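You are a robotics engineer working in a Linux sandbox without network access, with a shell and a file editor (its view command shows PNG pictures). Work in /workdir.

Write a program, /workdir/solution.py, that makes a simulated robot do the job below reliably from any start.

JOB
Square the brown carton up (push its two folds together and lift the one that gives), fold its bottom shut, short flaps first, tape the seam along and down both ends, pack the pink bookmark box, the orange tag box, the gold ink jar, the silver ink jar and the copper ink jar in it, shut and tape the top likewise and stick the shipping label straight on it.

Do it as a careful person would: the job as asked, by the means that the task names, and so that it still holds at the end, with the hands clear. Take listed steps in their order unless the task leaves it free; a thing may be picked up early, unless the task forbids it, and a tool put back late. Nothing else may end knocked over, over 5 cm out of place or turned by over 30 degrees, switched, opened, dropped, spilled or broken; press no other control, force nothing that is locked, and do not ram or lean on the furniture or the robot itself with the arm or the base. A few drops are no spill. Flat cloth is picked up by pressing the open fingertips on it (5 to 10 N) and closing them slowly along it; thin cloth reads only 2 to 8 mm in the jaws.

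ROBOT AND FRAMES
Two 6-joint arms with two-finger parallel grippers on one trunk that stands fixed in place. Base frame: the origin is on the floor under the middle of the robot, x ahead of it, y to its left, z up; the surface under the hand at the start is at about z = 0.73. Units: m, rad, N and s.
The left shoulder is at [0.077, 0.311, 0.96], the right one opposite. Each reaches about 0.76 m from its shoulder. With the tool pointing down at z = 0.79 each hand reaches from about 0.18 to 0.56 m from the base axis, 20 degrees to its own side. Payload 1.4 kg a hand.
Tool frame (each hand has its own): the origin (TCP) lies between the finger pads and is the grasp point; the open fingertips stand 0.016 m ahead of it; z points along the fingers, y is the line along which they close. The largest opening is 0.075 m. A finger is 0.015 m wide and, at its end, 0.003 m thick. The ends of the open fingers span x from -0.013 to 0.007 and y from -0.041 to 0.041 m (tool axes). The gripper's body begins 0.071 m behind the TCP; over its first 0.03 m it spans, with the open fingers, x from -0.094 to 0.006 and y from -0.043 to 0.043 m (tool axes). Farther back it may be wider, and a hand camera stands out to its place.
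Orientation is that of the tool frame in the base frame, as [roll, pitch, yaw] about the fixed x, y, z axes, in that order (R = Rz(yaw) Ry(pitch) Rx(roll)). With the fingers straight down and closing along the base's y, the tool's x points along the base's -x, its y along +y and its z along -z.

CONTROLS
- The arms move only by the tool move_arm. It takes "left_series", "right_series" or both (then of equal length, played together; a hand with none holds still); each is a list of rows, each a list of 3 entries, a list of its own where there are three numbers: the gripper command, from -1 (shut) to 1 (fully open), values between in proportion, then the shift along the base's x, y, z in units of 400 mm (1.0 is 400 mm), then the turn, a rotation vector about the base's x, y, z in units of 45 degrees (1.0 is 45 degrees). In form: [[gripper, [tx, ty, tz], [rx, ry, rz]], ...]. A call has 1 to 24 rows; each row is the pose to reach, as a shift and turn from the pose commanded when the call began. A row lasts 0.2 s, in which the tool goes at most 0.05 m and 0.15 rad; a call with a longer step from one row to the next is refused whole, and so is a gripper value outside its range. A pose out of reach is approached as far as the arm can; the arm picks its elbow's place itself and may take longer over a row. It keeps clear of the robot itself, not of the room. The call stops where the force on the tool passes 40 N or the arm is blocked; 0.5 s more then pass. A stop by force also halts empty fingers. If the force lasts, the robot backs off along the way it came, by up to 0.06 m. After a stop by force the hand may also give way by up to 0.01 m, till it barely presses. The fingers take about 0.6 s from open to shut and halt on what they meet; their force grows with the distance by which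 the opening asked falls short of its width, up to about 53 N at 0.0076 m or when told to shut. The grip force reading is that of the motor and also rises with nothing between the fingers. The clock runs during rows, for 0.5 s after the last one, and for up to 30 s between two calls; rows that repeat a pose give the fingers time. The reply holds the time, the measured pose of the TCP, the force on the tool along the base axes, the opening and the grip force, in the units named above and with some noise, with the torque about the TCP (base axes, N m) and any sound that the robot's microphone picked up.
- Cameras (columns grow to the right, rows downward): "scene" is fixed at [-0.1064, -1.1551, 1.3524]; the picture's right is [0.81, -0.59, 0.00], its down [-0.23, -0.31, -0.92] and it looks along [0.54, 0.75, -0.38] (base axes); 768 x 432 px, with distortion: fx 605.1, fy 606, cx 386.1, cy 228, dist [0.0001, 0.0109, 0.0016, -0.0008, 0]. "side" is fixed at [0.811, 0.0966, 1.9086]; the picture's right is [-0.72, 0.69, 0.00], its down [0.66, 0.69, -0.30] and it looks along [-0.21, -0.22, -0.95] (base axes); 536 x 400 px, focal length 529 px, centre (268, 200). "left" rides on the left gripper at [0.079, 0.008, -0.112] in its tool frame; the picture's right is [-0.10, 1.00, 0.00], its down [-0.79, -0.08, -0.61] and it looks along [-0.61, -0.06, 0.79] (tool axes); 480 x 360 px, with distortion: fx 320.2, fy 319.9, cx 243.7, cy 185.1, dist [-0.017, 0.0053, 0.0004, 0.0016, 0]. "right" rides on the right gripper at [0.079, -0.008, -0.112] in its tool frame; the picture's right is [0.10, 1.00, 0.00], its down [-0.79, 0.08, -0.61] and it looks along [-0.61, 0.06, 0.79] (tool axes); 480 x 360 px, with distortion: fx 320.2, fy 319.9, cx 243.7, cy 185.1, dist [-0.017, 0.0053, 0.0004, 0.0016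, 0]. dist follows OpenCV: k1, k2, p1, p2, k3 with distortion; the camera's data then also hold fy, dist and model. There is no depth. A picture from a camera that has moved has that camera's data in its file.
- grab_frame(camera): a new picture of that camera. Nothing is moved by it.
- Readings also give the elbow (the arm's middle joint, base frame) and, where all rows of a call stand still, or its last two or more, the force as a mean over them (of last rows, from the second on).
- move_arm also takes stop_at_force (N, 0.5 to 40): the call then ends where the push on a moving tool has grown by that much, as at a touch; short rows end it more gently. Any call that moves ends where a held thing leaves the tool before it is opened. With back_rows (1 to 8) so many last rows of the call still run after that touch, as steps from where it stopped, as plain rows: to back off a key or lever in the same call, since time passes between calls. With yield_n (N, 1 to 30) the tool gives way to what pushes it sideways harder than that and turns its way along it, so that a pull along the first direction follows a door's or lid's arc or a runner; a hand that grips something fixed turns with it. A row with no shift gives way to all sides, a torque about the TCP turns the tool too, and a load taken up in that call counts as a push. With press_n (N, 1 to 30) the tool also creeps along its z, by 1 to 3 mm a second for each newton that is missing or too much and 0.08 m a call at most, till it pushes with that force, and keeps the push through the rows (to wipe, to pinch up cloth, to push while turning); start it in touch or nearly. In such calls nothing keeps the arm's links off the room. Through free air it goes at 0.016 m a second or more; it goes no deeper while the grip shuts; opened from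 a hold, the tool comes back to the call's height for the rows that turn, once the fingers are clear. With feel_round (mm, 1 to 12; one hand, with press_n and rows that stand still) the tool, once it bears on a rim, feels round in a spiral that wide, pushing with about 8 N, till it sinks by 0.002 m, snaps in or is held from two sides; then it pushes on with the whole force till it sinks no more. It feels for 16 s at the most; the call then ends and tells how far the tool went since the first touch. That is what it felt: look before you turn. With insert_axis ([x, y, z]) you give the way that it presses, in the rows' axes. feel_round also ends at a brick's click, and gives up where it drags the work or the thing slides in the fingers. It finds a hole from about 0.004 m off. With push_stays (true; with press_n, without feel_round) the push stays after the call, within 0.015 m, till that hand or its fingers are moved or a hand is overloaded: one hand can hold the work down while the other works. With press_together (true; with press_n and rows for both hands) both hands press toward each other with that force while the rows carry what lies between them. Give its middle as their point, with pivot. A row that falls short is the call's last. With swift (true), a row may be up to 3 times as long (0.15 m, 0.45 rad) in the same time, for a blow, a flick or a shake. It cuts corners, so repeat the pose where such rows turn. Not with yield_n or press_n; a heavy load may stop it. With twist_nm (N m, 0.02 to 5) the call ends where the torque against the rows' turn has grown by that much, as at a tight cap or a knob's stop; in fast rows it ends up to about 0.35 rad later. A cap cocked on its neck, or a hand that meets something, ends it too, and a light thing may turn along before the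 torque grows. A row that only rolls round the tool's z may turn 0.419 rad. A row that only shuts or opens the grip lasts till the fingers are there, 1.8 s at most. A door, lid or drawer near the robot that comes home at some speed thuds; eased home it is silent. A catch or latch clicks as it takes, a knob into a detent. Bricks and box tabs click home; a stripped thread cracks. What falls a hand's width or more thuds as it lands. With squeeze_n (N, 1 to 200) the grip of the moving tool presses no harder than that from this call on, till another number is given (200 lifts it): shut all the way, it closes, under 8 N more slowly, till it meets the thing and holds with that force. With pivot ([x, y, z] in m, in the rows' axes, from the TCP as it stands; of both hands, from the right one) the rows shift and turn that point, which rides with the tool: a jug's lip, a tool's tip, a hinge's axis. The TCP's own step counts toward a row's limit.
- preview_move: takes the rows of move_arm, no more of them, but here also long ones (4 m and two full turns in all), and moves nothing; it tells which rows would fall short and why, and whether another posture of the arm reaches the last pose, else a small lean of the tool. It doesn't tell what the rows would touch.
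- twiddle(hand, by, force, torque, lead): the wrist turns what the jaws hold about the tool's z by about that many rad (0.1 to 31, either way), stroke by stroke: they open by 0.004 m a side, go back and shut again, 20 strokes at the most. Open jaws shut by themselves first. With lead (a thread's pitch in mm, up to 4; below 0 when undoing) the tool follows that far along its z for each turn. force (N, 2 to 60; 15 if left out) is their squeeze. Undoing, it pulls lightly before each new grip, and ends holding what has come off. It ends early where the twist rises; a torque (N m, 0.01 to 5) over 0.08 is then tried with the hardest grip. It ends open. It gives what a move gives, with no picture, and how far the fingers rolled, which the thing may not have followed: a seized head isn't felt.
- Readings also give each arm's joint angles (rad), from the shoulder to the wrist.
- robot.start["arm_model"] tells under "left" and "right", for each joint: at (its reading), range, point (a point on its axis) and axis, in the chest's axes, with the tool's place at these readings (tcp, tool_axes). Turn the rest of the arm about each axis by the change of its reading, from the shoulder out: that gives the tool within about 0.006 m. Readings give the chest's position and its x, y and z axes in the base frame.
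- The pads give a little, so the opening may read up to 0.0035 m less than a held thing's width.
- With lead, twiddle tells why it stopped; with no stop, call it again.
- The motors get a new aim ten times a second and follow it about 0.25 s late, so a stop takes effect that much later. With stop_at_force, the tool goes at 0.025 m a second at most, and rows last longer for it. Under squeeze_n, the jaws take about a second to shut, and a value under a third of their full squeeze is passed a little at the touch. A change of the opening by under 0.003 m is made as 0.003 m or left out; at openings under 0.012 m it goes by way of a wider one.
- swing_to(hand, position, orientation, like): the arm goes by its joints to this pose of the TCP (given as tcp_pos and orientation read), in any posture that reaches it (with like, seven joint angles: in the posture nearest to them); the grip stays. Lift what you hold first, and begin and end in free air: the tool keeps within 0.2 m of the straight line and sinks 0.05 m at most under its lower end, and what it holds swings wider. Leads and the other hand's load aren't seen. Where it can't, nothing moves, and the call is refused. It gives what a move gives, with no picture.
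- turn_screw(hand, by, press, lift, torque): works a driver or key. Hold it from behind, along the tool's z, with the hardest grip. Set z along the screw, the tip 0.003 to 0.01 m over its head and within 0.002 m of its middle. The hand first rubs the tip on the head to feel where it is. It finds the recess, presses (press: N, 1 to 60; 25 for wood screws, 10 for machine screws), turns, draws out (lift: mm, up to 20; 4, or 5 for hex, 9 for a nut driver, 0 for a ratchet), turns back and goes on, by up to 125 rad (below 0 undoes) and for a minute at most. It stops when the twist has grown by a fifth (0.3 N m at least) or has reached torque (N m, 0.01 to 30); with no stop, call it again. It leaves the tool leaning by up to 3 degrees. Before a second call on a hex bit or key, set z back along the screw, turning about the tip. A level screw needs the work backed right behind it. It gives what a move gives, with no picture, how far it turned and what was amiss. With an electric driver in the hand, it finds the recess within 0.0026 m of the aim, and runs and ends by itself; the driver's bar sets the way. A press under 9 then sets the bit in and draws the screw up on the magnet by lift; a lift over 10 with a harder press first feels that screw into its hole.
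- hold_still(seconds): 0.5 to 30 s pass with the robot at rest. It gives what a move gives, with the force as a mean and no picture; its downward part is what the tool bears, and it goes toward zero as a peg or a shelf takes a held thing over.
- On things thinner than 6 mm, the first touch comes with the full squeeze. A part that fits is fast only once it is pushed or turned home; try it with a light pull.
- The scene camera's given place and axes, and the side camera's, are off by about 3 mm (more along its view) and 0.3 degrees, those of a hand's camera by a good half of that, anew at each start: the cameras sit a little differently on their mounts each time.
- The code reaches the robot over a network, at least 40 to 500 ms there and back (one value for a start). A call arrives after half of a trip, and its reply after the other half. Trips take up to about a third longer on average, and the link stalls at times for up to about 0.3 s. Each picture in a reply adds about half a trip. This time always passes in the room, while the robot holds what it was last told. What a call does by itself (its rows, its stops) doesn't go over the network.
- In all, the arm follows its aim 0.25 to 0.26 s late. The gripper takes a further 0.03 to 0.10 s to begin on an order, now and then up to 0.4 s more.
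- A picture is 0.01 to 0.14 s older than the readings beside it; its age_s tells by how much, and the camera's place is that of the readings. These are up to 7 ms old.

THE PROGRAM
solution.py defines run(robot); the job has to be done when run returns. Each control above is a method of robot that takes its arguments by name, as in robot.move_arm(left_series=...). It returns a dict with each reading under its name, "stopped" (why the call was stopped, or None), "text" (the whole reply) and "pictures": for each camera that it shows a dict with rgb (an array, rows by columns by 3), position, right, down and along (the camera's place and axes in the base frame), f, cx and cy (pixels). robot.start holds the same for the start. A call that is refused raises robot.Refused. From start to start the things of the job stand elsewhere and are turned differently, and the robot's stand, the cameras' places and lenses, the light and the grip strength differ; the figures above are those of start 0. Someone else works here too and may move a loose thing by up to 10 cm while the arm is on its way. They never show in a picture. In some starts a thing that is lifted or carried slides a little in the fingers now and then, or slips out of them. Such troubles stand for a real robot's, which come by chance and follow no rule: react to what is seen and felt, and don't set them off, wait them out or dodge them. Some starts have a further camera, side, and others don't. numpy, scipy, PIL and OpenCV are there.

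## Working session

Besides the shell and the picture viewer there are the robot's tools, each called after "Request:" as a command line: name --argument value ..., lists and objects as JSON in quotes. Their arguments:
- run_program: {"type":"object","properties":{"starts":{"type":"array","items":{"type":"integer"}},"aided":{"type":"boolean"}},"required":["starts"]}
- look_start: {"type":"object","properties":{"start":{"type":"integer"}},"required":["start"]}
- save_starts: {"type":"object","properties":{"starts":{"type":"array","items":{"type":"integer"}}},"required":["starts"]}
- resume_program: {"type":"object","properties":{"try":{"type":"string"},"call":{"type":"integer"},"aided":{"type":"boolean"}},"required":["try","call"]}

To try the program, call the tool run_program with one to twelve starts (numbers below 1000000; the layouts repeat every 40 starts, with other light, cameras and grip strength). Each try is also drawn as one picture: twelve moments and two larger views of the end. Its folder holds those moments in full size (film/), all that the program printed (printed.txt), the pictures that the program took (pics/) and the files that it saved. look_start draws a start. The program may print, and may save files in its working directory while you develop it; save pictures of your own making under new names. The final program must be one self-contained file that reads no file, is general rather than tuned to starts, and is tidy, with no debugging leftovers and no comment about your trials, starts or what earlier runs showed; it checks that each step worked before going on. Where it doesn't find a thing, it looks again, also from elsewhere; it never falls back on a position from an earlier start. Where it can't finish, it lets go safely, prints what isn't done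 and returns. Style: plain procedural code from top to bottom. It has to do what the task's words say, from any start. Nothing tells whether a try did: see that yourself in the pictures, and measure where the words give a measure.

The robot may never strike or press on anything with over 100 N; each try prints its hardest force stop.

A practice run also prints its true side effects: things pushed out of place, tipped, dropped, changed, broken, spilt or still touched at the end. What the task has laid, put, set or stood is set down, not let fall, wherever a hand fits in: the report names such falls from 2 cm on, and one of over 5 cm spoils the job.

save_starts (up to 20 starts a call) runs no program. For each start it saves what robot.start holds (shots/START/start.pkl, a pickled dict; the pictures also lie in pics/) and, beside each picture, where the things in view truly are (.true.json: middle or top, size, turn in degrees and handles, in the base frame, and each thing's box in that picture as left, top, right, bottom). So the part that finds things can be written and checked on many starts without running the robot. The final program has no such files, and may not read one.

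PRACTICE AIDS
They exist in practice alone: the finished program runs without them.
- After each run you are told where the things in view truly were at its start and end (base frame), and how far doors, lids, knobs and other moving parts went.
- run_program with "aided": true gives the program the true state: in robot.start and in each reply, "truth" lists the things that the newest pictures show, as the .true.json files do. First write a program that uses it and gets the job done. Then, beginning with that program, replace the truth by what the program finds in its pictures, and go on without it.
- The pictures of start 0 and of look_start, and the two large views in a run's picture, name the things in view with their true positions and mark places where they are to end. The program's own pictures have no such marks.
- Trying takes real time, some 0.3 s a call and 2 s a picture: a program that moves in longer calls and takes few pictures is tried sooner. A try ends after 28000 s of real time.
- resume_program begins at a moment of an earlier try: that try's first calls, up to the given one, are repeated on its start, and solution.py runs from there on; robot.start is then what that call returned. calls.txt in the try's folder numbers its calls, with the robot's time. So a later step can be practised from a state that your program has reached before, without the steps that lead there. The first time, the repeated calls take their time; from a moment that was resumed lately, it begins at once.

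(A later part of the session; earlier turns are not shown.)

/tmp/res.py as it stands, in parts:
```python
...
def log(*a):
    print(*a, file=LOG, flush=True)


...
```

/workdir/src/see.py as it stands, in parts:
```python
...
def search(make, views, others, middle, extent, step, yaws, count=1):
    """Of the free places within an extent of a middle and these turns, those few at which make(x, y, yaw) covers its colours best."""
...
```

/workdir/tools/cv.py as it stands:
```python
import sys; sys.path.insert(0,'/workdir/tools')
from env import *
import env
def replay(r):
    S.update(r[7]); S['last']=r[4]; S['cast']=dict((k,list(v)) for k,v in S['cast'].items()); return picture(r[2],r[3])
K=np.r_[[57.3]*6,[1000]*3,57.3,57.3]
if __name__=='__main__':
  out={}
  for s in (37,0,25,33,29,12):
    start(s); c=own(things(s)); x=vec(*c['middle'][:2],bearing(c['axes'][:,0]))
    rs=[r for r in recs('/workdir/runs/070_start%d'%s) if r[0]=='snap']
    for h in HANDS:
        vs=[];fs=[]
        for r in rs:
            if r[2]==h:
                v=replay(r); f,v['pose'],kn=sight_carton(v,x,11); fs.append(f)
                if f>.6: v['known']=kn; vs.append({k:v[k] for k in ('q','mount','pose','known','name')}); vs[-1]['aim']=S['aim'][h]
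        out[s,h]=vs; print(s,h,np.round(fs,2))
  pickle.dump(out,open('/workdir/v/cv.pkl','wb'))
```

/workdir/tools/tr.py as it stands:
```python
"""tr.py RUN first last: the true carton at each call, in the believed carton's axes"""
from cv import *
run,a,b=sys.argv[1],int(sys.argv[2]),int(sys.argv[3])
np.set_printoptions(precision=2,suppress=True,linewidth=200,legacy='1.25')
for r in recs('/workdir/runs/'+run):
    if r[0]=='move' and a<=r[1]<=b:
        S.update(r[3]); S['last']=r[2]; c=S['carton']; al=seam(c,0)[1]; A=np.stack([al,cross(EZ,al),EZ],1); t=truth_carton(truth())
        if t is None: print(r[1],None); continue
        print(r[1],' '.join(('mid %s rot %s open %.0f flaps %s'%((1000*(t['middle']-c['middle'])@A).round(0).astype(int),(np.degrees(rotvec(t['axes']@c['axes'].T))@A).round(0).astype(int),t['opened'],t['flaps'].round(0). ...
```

```bash
cd /workdir && sed -n 295,345p runs/119_start341/log.txt | sed -E 's/\. /  /g; s/\.\]/]/g; s/ +/ /g; s/\[ /[/g' | cut -c1-170; python3 tools/tr.py 119_start341 172 190; echo; sed -n 296,332p runs/119_start351/log.txt | sed -E 's/\. /  /g; s/\.\]/]/g; s/ +/ /g; s/\[ /[/g' | cut -c1-170; python3 tools/tr.py 119_start351 172 190
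```

```text
 see #171 0 ['sc', 'le'] found 0.73 [441 -204 857] yaw -49 open 76 [-2 -1 1 -0 1 0 0 1] ERR [-1 4 1] rot [-0 -0 -1] open 1 flaps [0 0 -0 -1 0 0 -0 -0]
travel left 0.038 [0.068 0.068]
 #172 l [385 355 989] e [-0 -2 -1] F [3 -1 1] w0.0/44 
tuck 3 cost 1.8 [0 0 0 0 0 0 1 2 1 0 0 1 1 0]
travel right 0.001 [0.016 0.025]
 #173 r [362 -121 1011] e [-1 0 -3] F [1 0 3] w39.9/0 
 #174 r [364 -122 1012] e [0 -1 -2] F [3 1 1] w39.9/0 
 #175 r [369 -118 960] e [-2 -1 -2] F [0 0 2] w39.9/0 
 #176 r [370 -118 959] e [-1 -0 -3] F [-0 0 2] w2.7/36 
 #177 r [408 -159 935] e [5 -6 -1] F [-2 1 2] w2.7/36 
 #178 r [399 -160 927] e [0 -4 1] F [-0 -0 7] w12.3/2 
 #179 r [394 -154 924] e [-7 3 4] F [2 -1 6] w19.5/2 
 #180 r [393 -153 922] e [-9 6 8] F [2 -1 7] w27.0/2 
 #181 r [392 -151 919] e [-11 9 11] F [2 -1 8] w35.4/2 
 #182 r [394 -148 912] e [-9 12 18] F [1 -2 11] w35.4/2 
 #183 r [403 -151 904] e [1 9 9] F [-2 -1 14] w36.3/9 
 #184 r [404 -154 903] e [1 6 8] F [-2 -0 13] w36.6/12 
 #185 r [405 -146 904] e [6 10 25] F [-0 -4 18] w37.2/14 
 #186 r [413 -142 898] e [14 14 19] F [-3 -3 23] w38.4/20 
 #187 r [410 -143 893] e [11 13 14] F [-1 -2 23] w38.4/20 
TROUBLE 187 the flap does not fold
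 #188 r [411 -190 853] e [-4 -24 -24] F [-0 1 18] w53.4/0 
 #189 r [394 -207 908] e [-5 -14 -24] F [1 -0 -1] w53.4/0 
 #190 r [399 -202 1025] e [-0 -9 -13] F [-3 1 -2] w53.4/0 
 #191 l [382 356 988] e [-3 -2 -2] F [2 0 -0] w0.0/44 
 #192 l [385 356 1017] e [0 -2 -3] F [-2 -1 -3] w0.0/44 
travel left 0.038 [0.068 0.068]
 #193 l [385 356 990] e [0 -2 -0] F [3 -1 2] w0.0/44 
travel right 0.033 [0.063 0.067]
 #194 r [356 -441 984] e [-4 -1 -6] F [0 -1 1] w53.4/0 
STEP shutting and taping the bottom 194 409.9
aim left 0.0 [0.26 -0.79 -0.56] 0.44
travel left 0.038 [0.068 0.068]
 #195 l [357 17 1025] e [1 1 -3] F [-2 2 -2] w0.0/44 
 see #197 0 ['sc', 'le'] found 0.75 [422 -205 857] yaw -42 open 91 [-3 12 4 8 -0 -0 1 -1] ERR [-0 4 1] rot [0 -0 -0] open -0 flaps [0 0 -1 73 0 0 2 -0]
travel left 0.038 [0.068 0.068]
 #198 l [383 356 989] e [-2 -1 -1] F [3 1 0] w0.0/44 
aim left 0.0 [0.23 -0.77 -0.59] 0.44
travel left 0.034 [0.068 0.064]
 #199 l [349 9 1039] e [-3 -1 -2] F [-4 3 -4] w0.0/44 
 see #201 0 ['sc', 'le'] found 0.75 [420 -207 857] yaw -43 open 91 [-3 11 4 7 0 -0 2 -1] ERR [-2 2 1] rot [0 -0 -1] open 0 flaps [0 0 -1 73 0 0 2 -0]
travel left 0.035 [0.064 0.068]
 #202 l [385 359 990] e [0 2 0] F [3 -0 2] w0.0/44 
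round cost 0.0 [0]
travel right 0.003 [0.067 0.027]
 #203 r [499 -250 1010] e [-2 2 -4] F [-3 -0 -3] w34.5/0 
 #204 r [501 -252 1014] e [-0 -1 0] F [-4 -0 -3] w34.5/0 
 #205 r [532 -259 971] e [16 -5 24] F [-1 -1 7] w34.8/1 
 #206 r [546 -261 976] e [29 -7 29] F [-1 -0 7] w0.0/35 
TROUBLE 206 the fingers missed the flap
 #207 r [546 -261 976] e [29 -7 29] F [-1 -0 7] w0.0/36 
172 mid [ 4 -2 -1] rot [0 0 0] open 76 flaps [ 0 0 0 -1 0 0 0 0]  rx [ 0.1 -0.9 -0.4] lx [-0.5 -0.8 -0.4]
173 mid [ 3 -2 -1] rot [0 0 1] open 76 flaps [ 0 0 0 -1 0 0 0 0]  rx [-0.2 -0.8 -0.6] lx [-0.5 -0.8 -0.4]
174 mid [ 3 -2 -1] rot [0 0 1] open 76 flaps [ 0 0 0 -1 0 0 0 0]  rx [-0.2 -0.8 -0.6] lx [-0.5 -0.8 -0.4]
175 mid [ 3 -2 -1] rot [0 0 1] open 76 flaps [ 0 0 0 -1 0 0 0 0]  rx [-0.2 -0.8 -0.6] lx [-0.5 -0.8 -0.4]
176 mid [ 1 -2 -1] rot [0 0 0] open 76 flaps [0 0 0 0 0 0 0 0]  rx [-0.2 -0.8 -0.6] lx [-0.5 -0.8 -0.4]
177 mid [13 6 -1] rot [0 0 3] open 86 flaps [ 0 0 -2 54 0 0 0 0]  rx [-0.5 -0.8 -0.3] lx [-0.5 -0.8 -0.4]
178 mid [13 5 -1] rot [0 0 3] open 86 flaps [ 0 0 -2 56 0 0 0 0]  rx [-0.5 -0.8 -0.3] lx [-0.5 -0.8 -0.4]
179 mid [13 5 -1] rot [0 0 3] open 86 flaps [ 0 0 -2 55 0 0 0 0]  rx [-0.5 -0.8 -0.4] lx [-0.5 -0.8 -0.4]
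180 mid [13 5 -1] rot [0 0 3] open 86 flaps [ 0 0 -2 56 0 0 0 0]  rx [-0.4 -0.8 -0.4] lx [-0.5 -0.8 -0.4]
181 mid [13 5 -1] rot [0 0 3] open 86 flaps [ 0 0 -2 58 0 0 0 0]  rx [-0.3 -0.8 -0.5] lx [-0.5 -0.8 -0.4]
182 mid [13 7 -1] rot [0 0 2] open 87 flaps [ 0 0 -2 66 0 0 -1 0]  rx [-0.2 -0.8 -0.6] lx [-0.5 -0.8 -0.4]
183 mid [14 11 -1] rot [0 0 2] open 88 flaps [ 0 0 -2 81 0 0 -2 0]  rx [-0.2 -0.8 -0.6] lx [-0.5 -0.8 -0.4]
184 mid [14 11 -1] rot [0 0 3] open 88 flaps [ 0 0 -2 81 0 0 -2 0]  rx [-0.2 -0.8 -0.6] lx [-0.5 -0.8 -0.4]
185 mid [12 16 0] rot [ 0 -1 3] open 88 flaps [ 0 0 -2 79 0 0 -5 0]  rx [-0.2 -0.8 -0.6] lx [-0.5 -0.8 -0.4]
186 mid [13 24 -2] rot [-1 0 3] open 88 flaps [ 0 0 -2 82 0 0 -9 0]  rx [-0.2 -0.8 -0.6] lx [-0.5 -0.8 -0.4]
187 mid [13 24 -2] rot [-1 0 3] open 88 flaps [ 0 0 -2 83 0 0 -9 0]  rx [-0.2 -0.8 -0.6] lx [-0.5 -0.8 -0.4]
188 mid [ 5 8 -1] rot [0 0 3] open 93 flaps [ 0 0 3 134 0 0 4 0]  rx [-0.1 -0.9 -0.5] lx [-0.5 -0.8 -0.4]
189 mid [ -9 -17 -1] rot [0 0 6] open 91 flaps [ 0 0 -1 83 0 0 2 0]  rx [-0.1 -0.9 -0.5] lx [-0.5 -0.8 -0.4]
190 mid [ -9 -18 -1] rot [0 0 6] open 91 flaps [ 0 0 -1 73 0 0 2 0]  rx [-0.1 -0.8 -0.5] lx [-0.5 -0.8 -0.4]

 #167 r [428 -628 742] e [-3 -3 -1] F [-1 1 1] w49.8/0 
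 #168 r [427 -626 796] e [-4 -1 -2] F [-0 1 -1] w49.8/0 
 fit gun [0.4748 -0.557 44.4934] found 0.82 doubt 1.9 [('right', 282)] ERR -2 -6 -1
aim left 0.0 [0.26 -0.79 -0.56] 0.44
travel left 0.038 [0.068 0.068]
 #170 l [368 17 1026] e [-1 1 -3] F [-2 4 -2] w0.0/39 
 see #172 0 ['sc', 'le'] found 0.81 [453 -204 857] yaw -48 open 77 [-1 -1 -1 -2 1 1 2 2] ERR [-2 -0 1] rot [-0 0 -1] open -0 flaps [0 0 -2 -1 0 0 0 -0]
travel left 0.038 [0.068 0.068]
 #173 l [384 357 988] e [-1 -0 -2] F [3 -1 2] w0.0/39 
tuck 3 cost 1.8 [0 0 0 0 0 0 1 2 1 1 0 1 2 0]
travel right 0.003 [0.016 0.025]
 #174 r [370 -119 1009] e [-3 -0 -5] F [1 0 1] w39.9/0 
 #175 r [373 -117 1012] e [0 1 -2] F [-2 -1 -2] w39.9/0 
 #176 r [381 -115 964] e [0 2 2] F [-0 1 2] w39.9/0 
 #177 r [381 -114 962] e [-0 2 0] F [-1 1 3] w2.7/34 
 #178 r [421 -156 936] e [6 -2 -0] F [-2 3 2] w2.7/35 
 #179 r [413 -158 927] e [3 -2 1] F [1 0 7] w12.2/2 
 #180 r [409 -154 925] e [-3 4 5] F [2 -0 6] w19.5/3 
 #181 r [407 -153 922] e [-7 7 8] F [3 -0 6] w27.1/2 
 #182 r [405 -150 919] e [-9 10 12] F [2 -0 8] w35.5/2 
 #183 r [406 -146 914] e [-8 14 20] F [-1 -2 10] w35.5/3 
 #184 r [410 -150 909] e [-4 11 14] F [-4 1 16] w36.1/7 
 #185 r [411 -150 907] e [-3 11 13] F [-4 -0 18] w36.7/10 
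 #186 r [401 -137 905] e [-9 20 26] F [-2 -1 19] w36.7/16 
 #187 r [402 -139 900] e [-9 17 21] F [-8 -2 27] w36.7/17 
 #188 r [402 -139 899] e [-8 17 20] F [-7 -3 30] w37.2/18 
TROUBLE 188 the flap does not fold
 #189 r [447 -188 859] e [21 -22 -18] F [-2 4 16] w52.1/0 
 #190 r [423 -207 912] e [12 -14 -20] F [-0 1 -1] w52.1/0 
 #191 r [420 -202 1020] e [9 -8 -15] F [-1 1 -2] w52.1/0 
 #192 l [381 357 987] e [-4 0 -3] F [2 0 0] w0.0/39 
 #193 l [384 357 1018] e [-1 -0 -2] F [-3 -0 -2] w0.0/39 
travel left 0.038 [0.068 0.068]
 #194 l [384 357 988] e [-1 -1 -2] F [4 0 2] w0.0/39 
travel right 0.034 [0.062 0.068]
 #195 r [361 -444 986] e [2 -4 -4] F [-0 0 2] w52.1/0 
STEP shutting and taping the bottom 195 402.4
173 mid [ 1 1 -1] rot [0 0 1] open 77 flaps [ 0 0 -2 -1 0 0 0 0]  rx [ 0.  -0.9 -0.5] lx [-0.5 -0.8 -0.4]
174 mid [ 1 2 -1] rot [0 0 1] open 77 flaps [ 0 0 -2 -1 0 0 0 0]  rx [-0.2 -0.8 -0.6] lx [-0.5 -0.8 -0.4]
175 mid [ 1 2 -1] rot [0 0 1] open 77 flaps [ 0 0 -2 -1 0 0 0 0]  rx [-0.2 -0.8 -0.6] lx [-0.5 -0.8 -0.4]
176 mid [ 1 2 -1] rot [0 0 1] open 77 flaps [ 0 0 -2 -1 0 0 0 0]  rx [-0.2 -0.8 -0.6] lx [-0.5 -0.8 -0.4]
177 mid [-3 1 -1] rot [0 0 0] open 77 flaps [ 0 0 -1 -2 0 0 0 0]  rx [-0.2 -0.8 -0.6] lx [-0.5 -0.8 -0.4]
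178 mid [ 6 16 1] rot [ 1 -2 4] open 86 flaps [ 0 0 -2 56 0 0 0 0]  rx [-0.5 -0.8 -0.3] lx [-0.5 -0.8 -0.4]
179 mid [13 18 -1] rot [0 0 5] open 86 flaps [ 0 0 -2 56 0 0 2 0]  rx [-0.5 -0.8 -0.3] lx [-0.5 -0.8 -0.4]
180 mid [13 17 -1] rot [0 0 5] open 86 flaps [ 0 0 -2 55 0 0 2 0]  rx [-0.4 -0.8 -0.4] lx [-0.5 -0.8 -0.4]
181 mid [13 17 -1] rot [0 0 4] open 86 flaps [ 0 0 -2 55 0 0 2 0]  rx [-0.4 -0.8 -0.4] lx [-0.5 -0.8 -0.4]
182 mid [13 18 -1] rot [0 0 5] open 86 flaps [ 0 0 -2 56 0 0 2 0]  rx [-0.3 -0.8 -0.5] lx [-0.5 -0.8 -0.4]
183 mid [13 19 -1] rot [0 0 4] open 86 flaps [ 0 0 -2 60 0 0 0 0]  rx [-0.2 -0.8 -0.6] lx [-0.5 -0.8 -0.4]
184 mid [13 20 -1] rot [0 0 4] open 87 flaps [ 0 0 -2 69 0 0 0 0]  rx [-0.2 -0.8 -0.6] lx [-0.5 -0.8 -0.4]
185 mid [13 21 -1] rot [0 0 4] open 87 flaps [ 0 0 -2 71 0 0 -1 0]  rx [-0.2 -0.8 -0.6] lx [-0.5 -0.8 -0.4]
186 mid [ 2 20 5] rot [ 2 -5 3] open 89 flaps [ 0 0 -2 74 0 0 -2 0]  rx [-0.2 -0.8 -0.6] lx [-0.5 -0.8 -0.4]
187 mid [ 2 20 5] rot [ 2 -5 3] open 89 flaps [ 0 0 -2 74 0 0 -2 0]  rx [-0.2 -0.8 -0.6] lx [-0.5 -0.8 -0.4]
188 mid [ 2 20 5] rot [ 2 -5 3] open 89 flaps [ 0 0 -2 75 0 0 -2 0]  rx [-0.2 -0.8 -0.6] lx [-0.5 -0.8 -0.4]
189 mid [18 21 -1] rot [0 0 4] open 89 flaps [ 0 0 0 133 2 0 0 0]  rx [-0.1 -0.8 -0.6] lx [-0.5 -0.8 -0.4]
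190 mid [-1 -8 0] rot [ 1 -1 7] open 89 flaps [ 0 0 0 82 0 0 1 0]  rx [-0.1 -0.8 -0.5] lx [-0.5 -0.8 -0.4]
```

```bash
cd /workdir && cat src/things.py
```

```text
# ---------------------------------------------------------------- how the things look

TITLES = {'flat': 'flat carton', 'tray': 'tray', 'gun': 'tape gun', 'label': 'shipping label', 'pink': 'pink bookmark box', 'orange': 'orange tag box',
          'gold': 'gold ink jar', 'silver': 'silver ink jar', 'copper': 'copper ink jar'}
# For each thing the step and the turns with which it is sought, and the share of its outline that must be found.
SEARCH = {'flat': (0.012, np.arange(0, 180, 8), 0.55), 'tray': (0.012, np.arange(0, 180, 8), 0.3), 'gun': (0.01, np.arange(0, 360, 8), 0.4),
          'label': (0.01, np.arange(-60, 61, 10), 0.45), 'pink': (0.008, np.arange(0, 180, 8), 0.45), 'orange': (0.008, np.arange(0, 180, 10), 0.45)}


def part(at, middle, half, colour, form=CUBE):
    return box(at[0] + at[1] @ middle, at[1], half), colour, form


def placed(x, z):
    return vec(x[0], x[1], z), rot(EZ, x[2])


def flat_carton(x):
    u = heading(x[2])
    return carton(vec(x[0], x[1], TABLE + 0.0061), np.stack([u, EZ, cross(u, EZ)], 1), 2, np.zeros(8))


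def carton_parts(c):
    return [(plate, 'tan', CUBE) for plate in plates(c)]


def flat_parts(x, colour='card'):
    """The upper face of the flat carton."""
    every, thin = plates(flat_carton(x)), 0.0015
    return [(box(every[k][0] + thin * EZ - trim * every[k][1][:, 1], every[k][1], every[k][2] - vec(0, trim, thin)), colour, CUBE)
            for k, trim in ((1, 0), (2, 0), (5, 0.0004), (6, 0.0009), (9, 0.0004), (10, 0.0009))]


def thing_parts(name, x):
    """The parts by which a loose thing is known, at a place and turn x."""
    at = placed(x, TABLE)
    if name == 'flat':
        return flat_parts(x)
    if name == 'gun':
        return [part(at, vec(-0.0023, 0.006, 0.03), (0.0536, 0.0536, 0.024), 'tape', DRUM), part(at, vec(-0.0023, 0.006, 0.054), (0.0355, 0.0355, 0.001), 'red', DRUM),
                part(at, vec(-0.1257, -0.0225, 0.0295), (0.0635, 0.01, 0.015), 'red')]
    if name == 'label':
        return [part(at, vec(0, 0, 0.0745), (0.051, 0.0387, 0.0002), 'white'), part(at, vec(0.036, 0, 0.037), (0.0535, 0.0586, 0.0366), 'grey')]
    if name == 'tray':
        return [part(at, vec(0, 0, 0.005), (0.125, 0.1, 0.005), 'green')]
    return [part(at, vec(0, 0, 0.003 + SIZES[name][2] / 2), SIZES[name] / 2, name)]


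def known(*but):
    """The boxes of the things that may hide others."""
    return [b for name, boxes in S['things'].items() if name not in but + ('tray', 'beyond') for b in boxes]


def slops(views):
    return [(0.0015, 0.005) if view['name'] in HANDS else (0.002, 0.003) for view in views]


def doubt(information, yaw, lever):
    """How far a fitted thing may be off, from what is known of its place and, at this index, its turn."""
    spread = np.sqrt(np.diag(np.linalg.inv(information)))
    return max(spread[0], spread[1], lever * np.radians(spread[yaw]))


def worth(view, points):
    """How well a view shows these points: its pixels to a metre there, less where it is aslant or they are hidden."""
    sight = points.mean(0) - view['pose'][0]
    return in_sight(view, points, []).mean() * view['K'][0, 0] * sight[2] ** 2 / np.linalg.norm(sight) ** 3


def close_up(view, points):
    return view['name'] in HANDS and worth(view, points) > 250 and view['pose'][1][2, 2] < -0.15


def find_jar(name, views, middle, extent):
    """The likeliest lid within an extent of a middle, and how sure that is.
    In a glare all metals look alike, so the metal counts for less where no other jar is in question or more views are of no help."""
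    others, best = known(name), (vec(*middle[:2], 0), 0)
    lenient = all(jar in S['things'] for jar in JARS if jar != name) or extent[0] < 0.05 or len(views) > 9
    for view in views:
        for at, share, metal in lids(view):
            if np.all(np.abs(at[:2] - middle[:2]) < extent) and gaps(at - 0.03 * EZ, others) > 0.012 and in_sight(view, at[None], others)[0]:
                sureness = share / 0.66 * (1 if metal == name else 0.82 if lenient else 0.6)
                best = max(best, (vec(*ranged(view, at)[:2], 0), sureness if close_up(view, at[None]) else sureness / 1.6), key=lambda fit: fit[1])
    log('  jar', name, best[0], 'sure %.2f' % best[1], error(name, best[0]))
    return best


def fit_thing(name, x, views):
    """Fits a thing near x in the two views that show that place best. Gives its place and turn, and how sure that is: from 1 on it can be grasped by it."""
    if name in JARS:
        return find_jar(name, views, x, (0.02, 0.02))
    points = corners([p[0] for p in thing_parts(name, x)])
    points = (points + points.mean(0)) / 2
    views = sorted(views, key=lambda view: worth(view, points))[::-1][:2]
    views = [view for view in views if worth(view, points) >= 0.5 * worth(views[0], points)]
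    step, _, need = SEARCH[name]
    x, found, _, information = refine(lambda x: thing_parts(name, x), x, vec(0.02, 0.02, 10), views, known(name), slops(views), (1.2 * step, 0.006, 0.004, 0.003))
    off = doubt(information, 2, 0.18 if name == 'gun' else 0.1)
    log('  fit', name, x, 'found %.2f doubt %.1f' % (found, 1000 * off), [(v['name'], int(worth(v, points))) for v in views], error(name, x))
    return x, found / need if off < 0.004 and close_up(views[0], points) else min(found / need, 0.99) * min(1, 0.004 / off)


def locate(name, views, middle, extent):
    if name in JARS:
        return find_jar(name, views, middle, extent)
    step, yaws, _ = SEARCH[name]
    peaks = search(lambda x: thing_parts(name, x)[:None if name == 'gun' else 1], views, [] if name == 'tray' else known(name), middle, extent, step, yaws, 3)
    fits = [fit_thing(name, x, views) for x in peaks]
    return max(zip(fits, (1.25, 1.05, 1)), key=lambda f: f[0][1] * f[1])[0]


def note(name, x, rise=0.0):
    """Keeps a thing's place and turn, and the room that it takes."""
    S['at'][name] = x
    if name == 'gun':
        p, G = lying_gun(x)
        S['things'][name] = [box(p, G, [0.05, 0.05, 0.027]), box(p + G @ vec(0.085, -0.04, 0), G, [0.032, 0.024, 0.027]),
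                             box(p + G @ vec(-0.125, -0.025, 0), G, [0.065, 0.011, 0.015])]
    elif name == 'label':
        S['things'][name] = [part(placed(x, TABLE), middle, half, None)[0] for middle, half in
                             ((vec(0.033, 0, 0.0375), (0.059, 0.06, 0.0375)), (vec(-0.04, 0, 0.0745), (0.015, 0.042, 0.004)))]
    elif name == 'tray':
        S['things'][name] = [thing_parts(name, x)[0][0]]
    else:
        foot = TABLE + rise + (0.004 if gaps(vec(x[0], x[1], TABLE), S['things']['tray']) <= 0 else 0)
        S['things'][name] = [box(*placed(x, foot + SIZES[name][2] / 2), SIZES[name] / 2)]


def look_down(target, lean=0.0, hand=None):
    """A view from above a place, by the camera of the nearer hand."""
    hand = hand or ('left' if target[1] > -0.08 else 'right')
    if np.linalg.norm((tip(OTHER[hand]) - target)[:2]) < 0.25:
        park(OTHER[hand])
    S['grip'][hand] = -1
    aim_camera(hand, vec(target[0], target[1], TABLE + 0.02), lean * EY - EZ, 0.34)
    return picture(hand)


def seek(name, views):
    """Finds a loose thing on the table, first near where it last was. Till the views show it well, more are taken:
    from above its likeliest place, and all over the table."""
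    S['things'].pop(name, None)
    last = S['at'].get(name)
    spots = sorted([vec(x, y, 0) for x in (0.38, 0.58) for y in (-0.55, -0.2, 0.15)], key=lambda p: 0 if last is None else np.linalg.norm((p - last)[:2]))
    for k in range(0 if last is None else -3, 11):
        x, sureness = locate(name, views, last, (0.13, 0.13)) if k < 0 else locate(name, views, vec(0.5, -0.18), (0.32, 0.62))
        if sureness >= 1:
            return note(name, x)
        x = last if k == -3 else x
        target = spots[k // 2] if k > 0 and k % 2 else corners([p[0] for p in thing_parts(name, x)]).mean(0)
        views.append(look_down(target, 0.25 * (0, 1, -1)[(k if k < 0 else k // 2) % 3]))
    raise Trouble('the %s is not to be found' % TITLES[name])


def recheck(name, hand):
    """Looks at a thing again from the hand that hovers over it. Gives the rigid motion by which it is off, or None if that is more than a little."""
    old, views, at, opening = S['at'][name], [picture(hand)], goal(hand), S['grip'][hand]
    x, sureness = fit_thing(name, old, views)
    if sureness < 1.2:
        x, sureness = max((x, sureness), locate(name, views, old, (0.12, 0.12)), key=lambda f: f[1])
    if sureness >= 1:
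        note(name, x)
    else:
        seek(name, views + [picture(camera) for camera in S['fixed']])
        park(OTHER[hand])
    x = S['at'][name]
    turn = rot(EZ, 0 if name in JARS else wrap(x[2] - old[2], 180 if name in SIZES else 360))
    if np.linalg.norm((x - old)[:2]) > 0.015 or turn[0, 0] < 0.99:
        return None
    if sureness < 1:
        S['grip'][hand] = opening
        travel(hand, at)
        settle(hand)
    return vec(x[0], x[1], 0) - turn @ vec(old[0], old[1], 0), turn


def level(c):
    """The carton resting on the table, with the axis that is most nearly upright quite so."""
    up = c['axes'][:, np.abs(c['axes'][2]).argmax()]
    return on_table(moved(c, from_rotvec(cross(up, EZ) * np.sign(up[2]))))


def altered(c, x):
    """The carton shifted, turned, sheared and with its flaps bent by the numbers x."""
    return dict(moved(c, from_rotvec(np.radians(x[3:6])), by=x[:3]), opened=c['opened'] + x[6], flaps=c['flaps'] + x[7:])


def flap_angle(c, k, views):
    """The angle at which the views show the edges of flap k best."""
    angles, others = np.arange(-20, 125, 4), known('carton')
    scores = -np.minimum(((angles - c['flaps'][k]) / 30) ** 2, 3)
    for i, angle in enumerate(angles):
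        for view in views:
            line = contour(view, carton_parts(bent(c, [k], angle)), others, 0.007)
            if len(line['points']) > 3:
                miss, sure, pixel = edges(view, line, 0.003)
                scores[i] += (np.minimum(sure, 0.5) * np.exp(-0.5 * (miss / (pixel + 0.001)) ** 2) - 0.2).sum()
    return angles[scores.argmax()]


def fit_carton(c, views, wide=False):
    """The carton as the views show it near where it is thought to be, and the share of its outline that they show there."""
    c = level(c)
    if wide:
        x = search(lambda x: carton_parts(moved(c, rot(EZ, x[2]))), views, [], c['middle'], (0.13, 0.13), 0.012, np.arange(-42, 43, 7))[0]
        c = moved(c, rot(EZ, x[2]), by=vec(*(x[:2] - c['middle'][:2]), 0))
    spread = np.r_[0.015, 0.015, 0.001, 0.3, 0.3, 5, 0.3 if c['flaps'].max() > 80 else 4, np.where(c['flaps'] > 80, 0.01, 3)]
    slop = [(0.0015, 0.005) if view['name'] in HANDS else (0.0008, 0.0008) for view in views]
    x, found, _, information = refine(lambda x: carton_parts(altered(c, x)), np.zeros(15), spread, views, known('carton'), slop, (0.018, 0.012, 0.007, 0.004, 0.003), blur=1)
    return level(altered(c, x)), found * min(1, 0.005 / doubt(information, 5, 0.09))


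def carton_in_sight(hand):
    """The share of the carton's corners that a free hand's camera has before it."""
    place, axes = within(pose(hand), camera_mount(hand))
    x, y, z = ((corners(plates(S['carton'])) - place) @ axes).T
    return 0 if S['push'][hand].any() or len(S['held'][hand]) else np.mean((z > 0.06) & (np.abs(x) < 0.7 * z) & (y > -0.52 * z) & (y < 0.3 * z))


def guesses(c, effort):
    """What may have become of the carton, if it is not as it was thought to be."""
    sheared = [reopened(c, angle) for angle in range(15, 125, 18)] if c['axes'][2, 1] > 0.9 and c['flaps'].max() < 25 else []
    return [c] + S['maybe'] + sheared + [moved(c, rot(EZ, turn)) for turn in (-85, 85) if effort]


def see_carton(loose=(), free=None):
    """Looks where the carton is, and at what angles its loose flaps stand. Gives how far it is from where it was thought to be.
    Where the views leave a doubt it looks again with every camera, and then from elsewhere with a free hand."""
    before, hand = S['carton'], max(HANDS, key=carton_in_sight)
    names = ['scene'] + [hand] * int(carton_in_sight(hand) > 0.25)
    views = [picture(name) for name in names]
    for effort in range(4 if free else 2):
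        c, found = fit_flat(views) if before['opened'] < 5 else fit_carton(before, views)
        if found < 0.72:
            fits = [(c, found + 0.03)] + [fit_carton(guess, views, True) for guess in guesses(before, effort) if guess['opened'] >= 5]
            if before['opened'] >= 5 and before['axes'][2, 1] > 0.9 and before['flaps'].max() < 25:
                fits.append(fit_flat(views))
            c, found = max(fits, key=lambda fit: fit[1] + 0.1 * (fit[0]['opened'] < 5))
        for k in loose:
            c = bent(c, [k], flap_angle(c, k, views))
        if len(loose):
            c, found = fit_carton(c, views)
        c = judge(c, found, effort, views)
        if found > 0.62 - 0.04 * effort:
            note_carton(c)
            S['maybe'] = []
            return np.linalg.norm(folds(c) - folds(before), axis=1).max()
        if effort == 0:
            views += [picture(name) for name in S['fixed'] if name not in names]
        elif free:
            aim_camera(free, c['middle'], unit(c['middle'] - shoulder(free)) * (effort - 1) - EZ, 0.42)
            views.append(picture(free))
    raise Trouble('the carton is not as it should be')


def view_carton(loose=(), hand='left'):
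    """Looks at the carton with the scene camera and that of a hand."""
    S['grip'][hand] = -1
    aim_camera(hand, S['carton']['middle'], heading(-75) - 0.75 * EZ if hand == 'left' else heading(50) - 2 * EZ, 0.44 if hand == 'left' else 0.36)
    see_carton(loose, 'right')
    park(hand)
```

```bash
cd /workdir && cat > tools/tk.py <<'E'
import sys, glob, re
for pre in sys.argv[1:]:
  for d in sorted(glob.glob('/workdir/runs/%s*' % pre)):
    L = open(d + '/log.txt').read().split('\n')
    for i, l in enumerate(L):
        m = re.match(r'tuck (\d) cost', l)
        if m and int(m.group(1)) % 2:
            out = []
            for x in L[i + 1:i + 25]:
                w = re.search(r'#(\d+) r .* e \[(.*?)\] F \[(.*?)\] w([\d.]+)/(\d+)', x)
                if w and float(w.group(4)) > 33 and (out or float(w.group(4)) < 38.5):
                    e = [int(float(v)) for v in w.group(2).split()]
                    out.append('%s/%s,%d' % (w.group(4)[:2], w.group(5), float(w.group(3).split()[2])))
                if out and not w: break
            print(d.split('/')[-1][4:], m.group(1), ' '.join(out[:8]))
E
python3 tools/tk.py 119 | cut -c1-110
```

```text
start323 3 34/1,5 34/1,3 34/1,3 34/0,0 34/1,6 34/1,8 34/0,-1 34/0,-2
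start323 1 34/1,3 34/1,2 34/0,3 34/0,2
start323 5 35/1,2 35/0,4 35/1,1 35/1,1 35/1,6 35/0,12 35/0,-1 35/0,-2
start323 7 34/1,1 34/1,3 34/1,3 34/1,4
start335 3 35/1,4 34/1,4 34/1,4 34/0,-2 34/0,-2
start335 1 35/1,3 35/1,2 35/1,3 35/1,3
start335 5 34/1,3 34/0,3 34/1,4 34/0,-2 34/0,-3
start335 7 35/1,2 35/1,4 35/2,5 35/1,4 35/2,3
start336 3 35/2,8 35/1,5 35/2,3 35/1,5 35/0,-2 35/0,-2
start336 1 34/1,4 34/1,3 34/0,2 34/1,3
start336 5 34/2,3 34/1,3 34/0,3 34/0,-2 34/0,-1
start336 7 35/1,5 35/1,6 35/1,3 35/1,4 34/1,5
start339 3 35/2,6 35/1,5 35/2,3 35/0,5 35/0,3 34/0,0 35/0,-2 35/0,-2
start339 1 35/2,4 34/2,4 35/2,3 34/2,3 34/1,2
start339 5 34/1,3 34/1,2 34/1,2 34/0,0 34/0,4 34/0,-1 34/0,-2
start339 7 34/2,2 34/1,2 34/2,4 34/1,3 34/1,2
start340 3 35/2,7 35/1,4 35/2,5 35/2,3 35/0,4 35/0,1 35/0,0 35/0,-2
start340 1 35/2,4 35/1,3 35/2,2 35/1,4 34/1,3
start341 3 35/2,8 35/2,11 36/9,14 36/12,13 37/14,18 38/20,23 38/20,23
start341 3 
start341 3 
start341 3 
start341 3 
start342 3 34/2,4 34/1,5 34/1,3 34/1,1 34/1,8 34/1,10 34/0,-2 34/0,-1
start342 1 35/2,4 35/1,3 35/1,3 34/1,4
start342 5 34/1,3 34/1,3 34/1,2 34/1,1 34/0,8 34/1,10 34/0,11 34/0,-1
start342 7 34/1,2 34/1,4 34/1,3 34/1,2
start344 3 35/2,8 34/1,4 34/1,4 34/0,-2 34/0,-3
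start344 1 34/2,4 34/1,4 34/1,3 34/1,3
start344 5 34/1,2 34/1,2 34/1,3 34/0,-3 34/0,-3
start344 7 34/2,2 34/1,4 34/1,2 34/1,3
start345 3 35/2,7 35/1,5 35/2,5 35/1,5 35/0,7 35/0,5 35/0,3 35/0,-1
start345 1 35/2,4 35/2,5 35/1,5 35/2,6 35/3,6 35/3,4
start345 5 35/1,4 34/1,3 34/1,2 34/1,5 34/0,9 34/0,12 34/0,-1 34/0,-1
start345 7 35/1,3 35/1,4 35/2,4 35/1,4 35/1,4
start347 3 35/2,4 35/0,3 35/1,4 35/1,2 35/1,1 35/0,-1 35/0,-2
start347 1 35/1,4 35/1,3 35/1,3 35/1,4 35/1,4
start347 5 35/1,4 35/1,3 35/1,2 34/1,2 34/0,-2 34/0,-2
start347 7 35/2,2 35/0,3 35/1,2 35/0,4
start348 3 34/1,4 34/1,5 34/2,3 34/1,1 34/0,5 34/0,2 34/0,1 34/0,-1
start348 1 35/2,3 35/1,3 35/1,2 35/1,3 34/1,3
start351 3 35/2,8 35/3,10 36/7,16 36/10,18 36/16,19 36/17,27 37/18,30
start351 1 35/2,4 35/1,4 35/1,4 35/2,3 35/1,4
```

```bash
cd /workdir && sed -n 692,772p runs/119_start351/log.txt | sed -E 's/\. /  /g; s/\.\]/]/g; s/ +/ /g; s/\[ /[/g' | cut -c1-150 | grep -v "^travel"
```

```text
STEP packing the pink bookmark box 437 861.6
aim left 0.0 [0.23 -0.77 -0.59] 0.44
 #438 l [380 12 964] e [-4 -2 -2] F [-2 3 -2] w0.0/11 
 see #440 0 ['sc', 'le'] found 0.84 [453 -201 783] yaw 131 open 89 [90 90 90 90 0 2 1 -2] ERR [-1 -0 -1] rot [1 -1 0] open 1 flaps [90 90 89 93 1 -0 0
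 #441 l [382 359 989] e [-3 1 -1] F [3 -0 1] w0.0/11 
relay rpink cost 6.1 [0.53 -0.04 0 ]
 #442 r [355 -441 988] e [-4 -2 -2] F [-1 1 -3] w35.1/0 
 #443 r [539 96 874] e [56 -9 80] F [-6 -5 -2] w75.0/0 
 #444 r [478 107 790] e [-5 2 -4] F [-4 -4 0] w75.0/0 
 #445 r [479 103 791] e [-3 -2 -3] F [2 2 -1] w75.0/0 
 #446 r [486 105 792] e [3 -0 -2] F [6 4 -0] w75.0/0 
 fit pink [0.4843 0.1178 89.9781] found 0.11 doubt 4.5 [('right', 608)] ERR -1 13 -0
 fit pink [0.4956 0.1101 89.7514] found 0.85 doubt 2.6 [('right', 600)] ERR 11 5 -0
 fit pink [0.4956 0.1097 89.7691] found 0.85 doubt 2.6 [('right', 503)] ERR 11 5 -0
 fit pink [0.4957 0.1355 89.7334] found 0.65 doubt 8.2 [('right', 452)] ERR 11 31 -0
 #448 r [506 111 774] e [10 1 8] F [-6 -5 0] w75.0/0 
 #449 r [504 110 766] e [8 -1 22] F [-1 -1 7] w75.0/0 
 #450 r [501 113 765] e [6 3 21] F [-3 -3 11] w75.0/0 
 #451 r [500 123 761] e [5 13 17] F [-4 -3 7] w0.0/44 
TROUBLE 451 the fingers missed the pink bookmark box
 #452 r [500 123 761] e [5 13 17] F [-3 -2 8] w0.0/44 
 #453 r [495 113 768] e [-1 3 -6] F [-3 -2 -1] w0.0/44 
 #454 l [379 359 987] e [-6 2 -3] F [2 0 1] w0.0/11 
 #455 l [384 360 1017] e [-1 3 -3] F [-2 -1 -2] w0.0/11 
 #456 l [384 360 990] e [-1 3 0] F [2 1 2] w0.0/11 
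 #457 r [421 -402 994] e [62 38 4] F [3 -1 1] w0.0/44 
 #458 r [358 -440 988] e [-1 -1 -2] F [2 -0 2] w0.0/44 
STEP packing the pink bookmark box 458 905.9
aim left 0.0 [0.23 -0.77 -0.59] 0.44
 #459 l [381 11 966] e [-2 -3 0] F [-3 3 -1] w0.0/11 
 see #461 0 ['sc', 'le'] found 0.85 [453 -201 783] yaw 131 open 89 [90 90 90 90 0 2 1 -2] ERR [-1 -0 -1] rot [1 -1 0] open 1 flaps [90 90 89 93 1 -0 0
 #462 l [384 359 988] e [-1 2 -2] F [2 0 1] w0.0/11 
relay rpink cost 7.1 [0.53 -0.04 0 ]
 #463 r [357 -440 987] e [-2 -0 -3] F [2 -1 1] w0.0/44 
 #464 r [531 90 855] e [36 -45 61] F [-5 -3 -1] w74.8/0 
 #465 r [495 142 797] e [-1 7 3] F [-5 -4 1] w74.8/0 
 #466 r [501 135 799] e [5 0 5] F [-3 -2 0] w74.8/0 
 #467 r [494 133 795] e [-1 -2 1] F [-1 -1 1] w74.8/0 
 fit pink [0.5006 0.1262 90.0718] found 0.12 doubt 7.6 [('right', 428)] ERR -17 10 1
 fit pink [0.5258 0.1245 89.4472] found 0.78 doubt 3.6 [('right', 325)] ERR 8 9 0
 fit pink [0.5258 0.1232 89.4433] found 0.78 doubt 3.5 [('right', 362)] ERR 8 7 0
 fit pink [0.5262 0.1662 89.4506] found 0.45 doubt 19.3 [('right', 381)] ERR 8 50 0
TROUBLE 468 the pink bookmark box was moved
 #469 r [494 133 795] e [-2 -2 1] F [0 0 1] w74.8/0 
 #470 r [492 131 811] e [-3 -4 -13] F [-3 -1 -3] w74.8/0 
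 #471 l [383 360 987] e [-2 2 -3] F [3 1 1] w0.0/11 
 #472 l [385 361 1018] e [0 3 -2] F [-3 -1 -2] w0.0/10 
 #473 l [383 360 989] e [-2 3 -1] F [3 0 2] w0.0/11 
 #474 r [434 -388 1012] e [75 51 22] F [2 -1 2] w74.8/0 
 #475 r [357 -442 989] e [-2 -3 -1] F [3 -2 2] w74.8/0 
STEP packing the pink bookmark box 475 938.9
aim left 0.0 [0.23 -0.77 -0.59] 0.44
 #476 l [381 12 965] e [-3 -2 -1] F [-2 2 -1] w0.0/10 
 see #478 0 ['sc', 'le'] found 0.86 [453 -201 783] yaw 131 open 89 [90 90 90 90 0 2 1 -2] ERR [-1 0 -1] rot [1 -1 0] open 1 flaps [90 90 89 93 1 -0 0 
 #479 l [383 358 990] e [-2 1 -0] F [3 1 2] w0.0/11 
relay lpink cost inf None
pack pink cost inf 5.7
TROUBLE 479 the pink bookmark box is out of reach
 #480 r [356 -442 988] e [-3 -2 -2] F [2 -1 1] w74.8/0 
 #481 r [357 -442 1017] e [-2 -2 -3] F [-2 1 -2] w74.8/0 
 #482 l [383 358 990] e [-2 1 -0] F [2 0 2] w0.0/10 
 #483 l [384 360 1020] e [-1 2 -0] F [-2 -0 -2] w0.0/12 
 #484 l [384 360 989] e [-1 3 -1] F [3 0 2] w0.0/11 
 #485 r [355 -442 989] e [-4 -2 -1] F [3 -1 2] w74.8/0 
STEP packing the pink bookmark box 485 955.7
```

```bash
cd /workdir && cat tools/sn.py | head -30; C=3 W=480 python3 tools/sn.py 119_start351 right,left,scene 439 440 447 468 ; grep -h "relay\|fit pink\|fit orange" runs/1[01]*_start{71,111,231,271,311}/log.txt 2>/dev/null | cut -c1-140 | head -30; ls runs | grep -E "start(31|71|111|231|271|311)$"
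```

```text
"""sn.py RUN name [n...] : raw snaps of a camera"""
import os
from cv import *
run,name=sys.argv[1:3]; ns=[int(a) for a in sys.argv[3:]]
ims=[]
for r in recs('/workdir/runs/'+run):
    if r[0]=='snap' and r[2] in name.split(',') and (not ns or r[1] in ns):
        im=r[3]['rgb'][...,::-1].copy(); cv2.putText(im,'%d %s'%(r[1],r[2]),(5,25),0,.8,(0,255,255),2); ims.append(im)
mosaic(ims,int(os.environ.get('C',3)),int(os.environ.get('W',420)))
  fit pink [ 0.4834  0.1022 89.5681] found 0.92 doubt 1.6 [('left', 928), ('left', 595)] ERR -2 -3 -0
  fit pink [ 0.4836  0.1151 89.5462] found 0.57 doubt 2.8 [('left', 909), ('left', 595)] ERR -1 10 -0
  fit pink [ 0.4834  0.0864 89.5056] found 0.57 doubt 2.6 [('left', 934), ('left', 703)] ERR -2 -19 -0
  fit orange [ 0.5685  0.1014 89.6114] found 0.76 doubt 1.6 [('left', 994), ('left', 598)] ERR -2 -4 -0
  fit orange [ 0.5672  0.1293 89.8188] found 0.44 doubt 5.2 [('left', 993)] ERR -3 24 -0
  fit orange [ 0.5673  0.1512 89.8759] found 0.35 doubt 6.2 [('left', 976)] ERR -3 46 -0
  fit pink [ 0.4814  0.1079 90.1583] found 0.93 doubt 1.6 [('left', 909), ('left', 845)] ERR -4 3 0
  fit pink [ 0.4812  0.0994 90.0563] found 0.57 doubt 3.1 [('left', 916), ('left', 714)] ERR -4 -6 0
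  fit pink [ 0.4811  0.1196 90.0727] found 0.58 doubt 3.6 [('left', 889), ('left', 722)] ERR -4 15 0
  fit orange [ 0.5706  0.108  90.1274] found 0.83 doubt 1.6 [('left', 998), ('left', 586)] ERR 1 3 0
  fit orange [ 0.5666  0.0906 90.0501] found 0.37 doubt 3.8 [('left', 991), ('left', 804)] ERR -3 -14 0
  fit orange [ 0.5691  0.1337 90.0013] found 0.50 doubt 3.1 [('left', 994)] ERR -1 29 0
relay rpink cost 5.4 [ 0.53 -0.04  0.  ]
  fit pink [ 0.4843  0.11   90.0739] found 0.85 doubt 2.5 [('right', 532)] ERR -1 5 0
  fit pink [ 0.5268 -0.0412  0.2404] found 0.83 doubt 2.4 [('right', 605)] ERR -1 -1 0
relay lorange cost 3.9 [ 0.49  0.1  75.  ]
  fit orange [ 0.5673  0.105  89.7444] found 0.85 doubt 1.8 [('left', 1543)] ERR -3 -0 -0
  fit orange [ 0.4972  0.1006 74.3159] found 0.00 doubt 9.6 [('right', 603)] ERR -59 -15 -1
  fit orange [ 0.5577  0.1174 74.4679] found 0.84 doubt 2.0 [('right', 408)] ERR 2 1 -1
  fit orange [ 0.5578  0.1178 74.4847] found 0.84 doubt 2.1 [('right', 301)] ERR 2 2 -1
  fit orange [ 0.5733  0.1694 73.5003] found 0.48 doubt 15.1 [('right', 198)] ERR 17 53 -1
relay rorange cost 2.5 [0.51 0.06 0.  ]
  fit orange [ 0.5563  0.1218 74.6885] found 0.83 doubt 2.4 [('right', 309)] ERR 0 6 -0
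  fit orange [ 0.5563  0.122  74.6917] found 0.83 doubt 2.3 [('right', 282)] ERR 0 6 -0
  fit orange [ 0.5565  0.1225 74.6694] found 0.83 doubt 2.4 [('right', 224)] ERR 1 7 -0
  fit orange [ 0.5562  0.1214 74.6797] found 0.83 doubt 2.3 [('right', 300)] ERR 0 5 -0
  fit orange [ 0.5563  0.1217 74.7116] found 0.83 doubt 2.4 [('right', 321)] ERR 0 6 -0
  fit orange [  0.5352   0.1513 165.3422] found 0.38 doubt 3.4 [('right', 272), ('side', 148)] ERR -21 35 -90
  fit orange [ 0.5558  0.1221 74.7794] found 0.71 doubt 2.3 [('right', 297), ('side', 149)] ERR -0 6 -0
  fit orange [ 0.5494  0.1175 74.5153] found 0.69 doubt 2.3 [('left', 892)] ERR -7 2 -0
081_start71
082_start111
089_start111
093_start111
095_start111
096_start111
102_start231
109_start271
```

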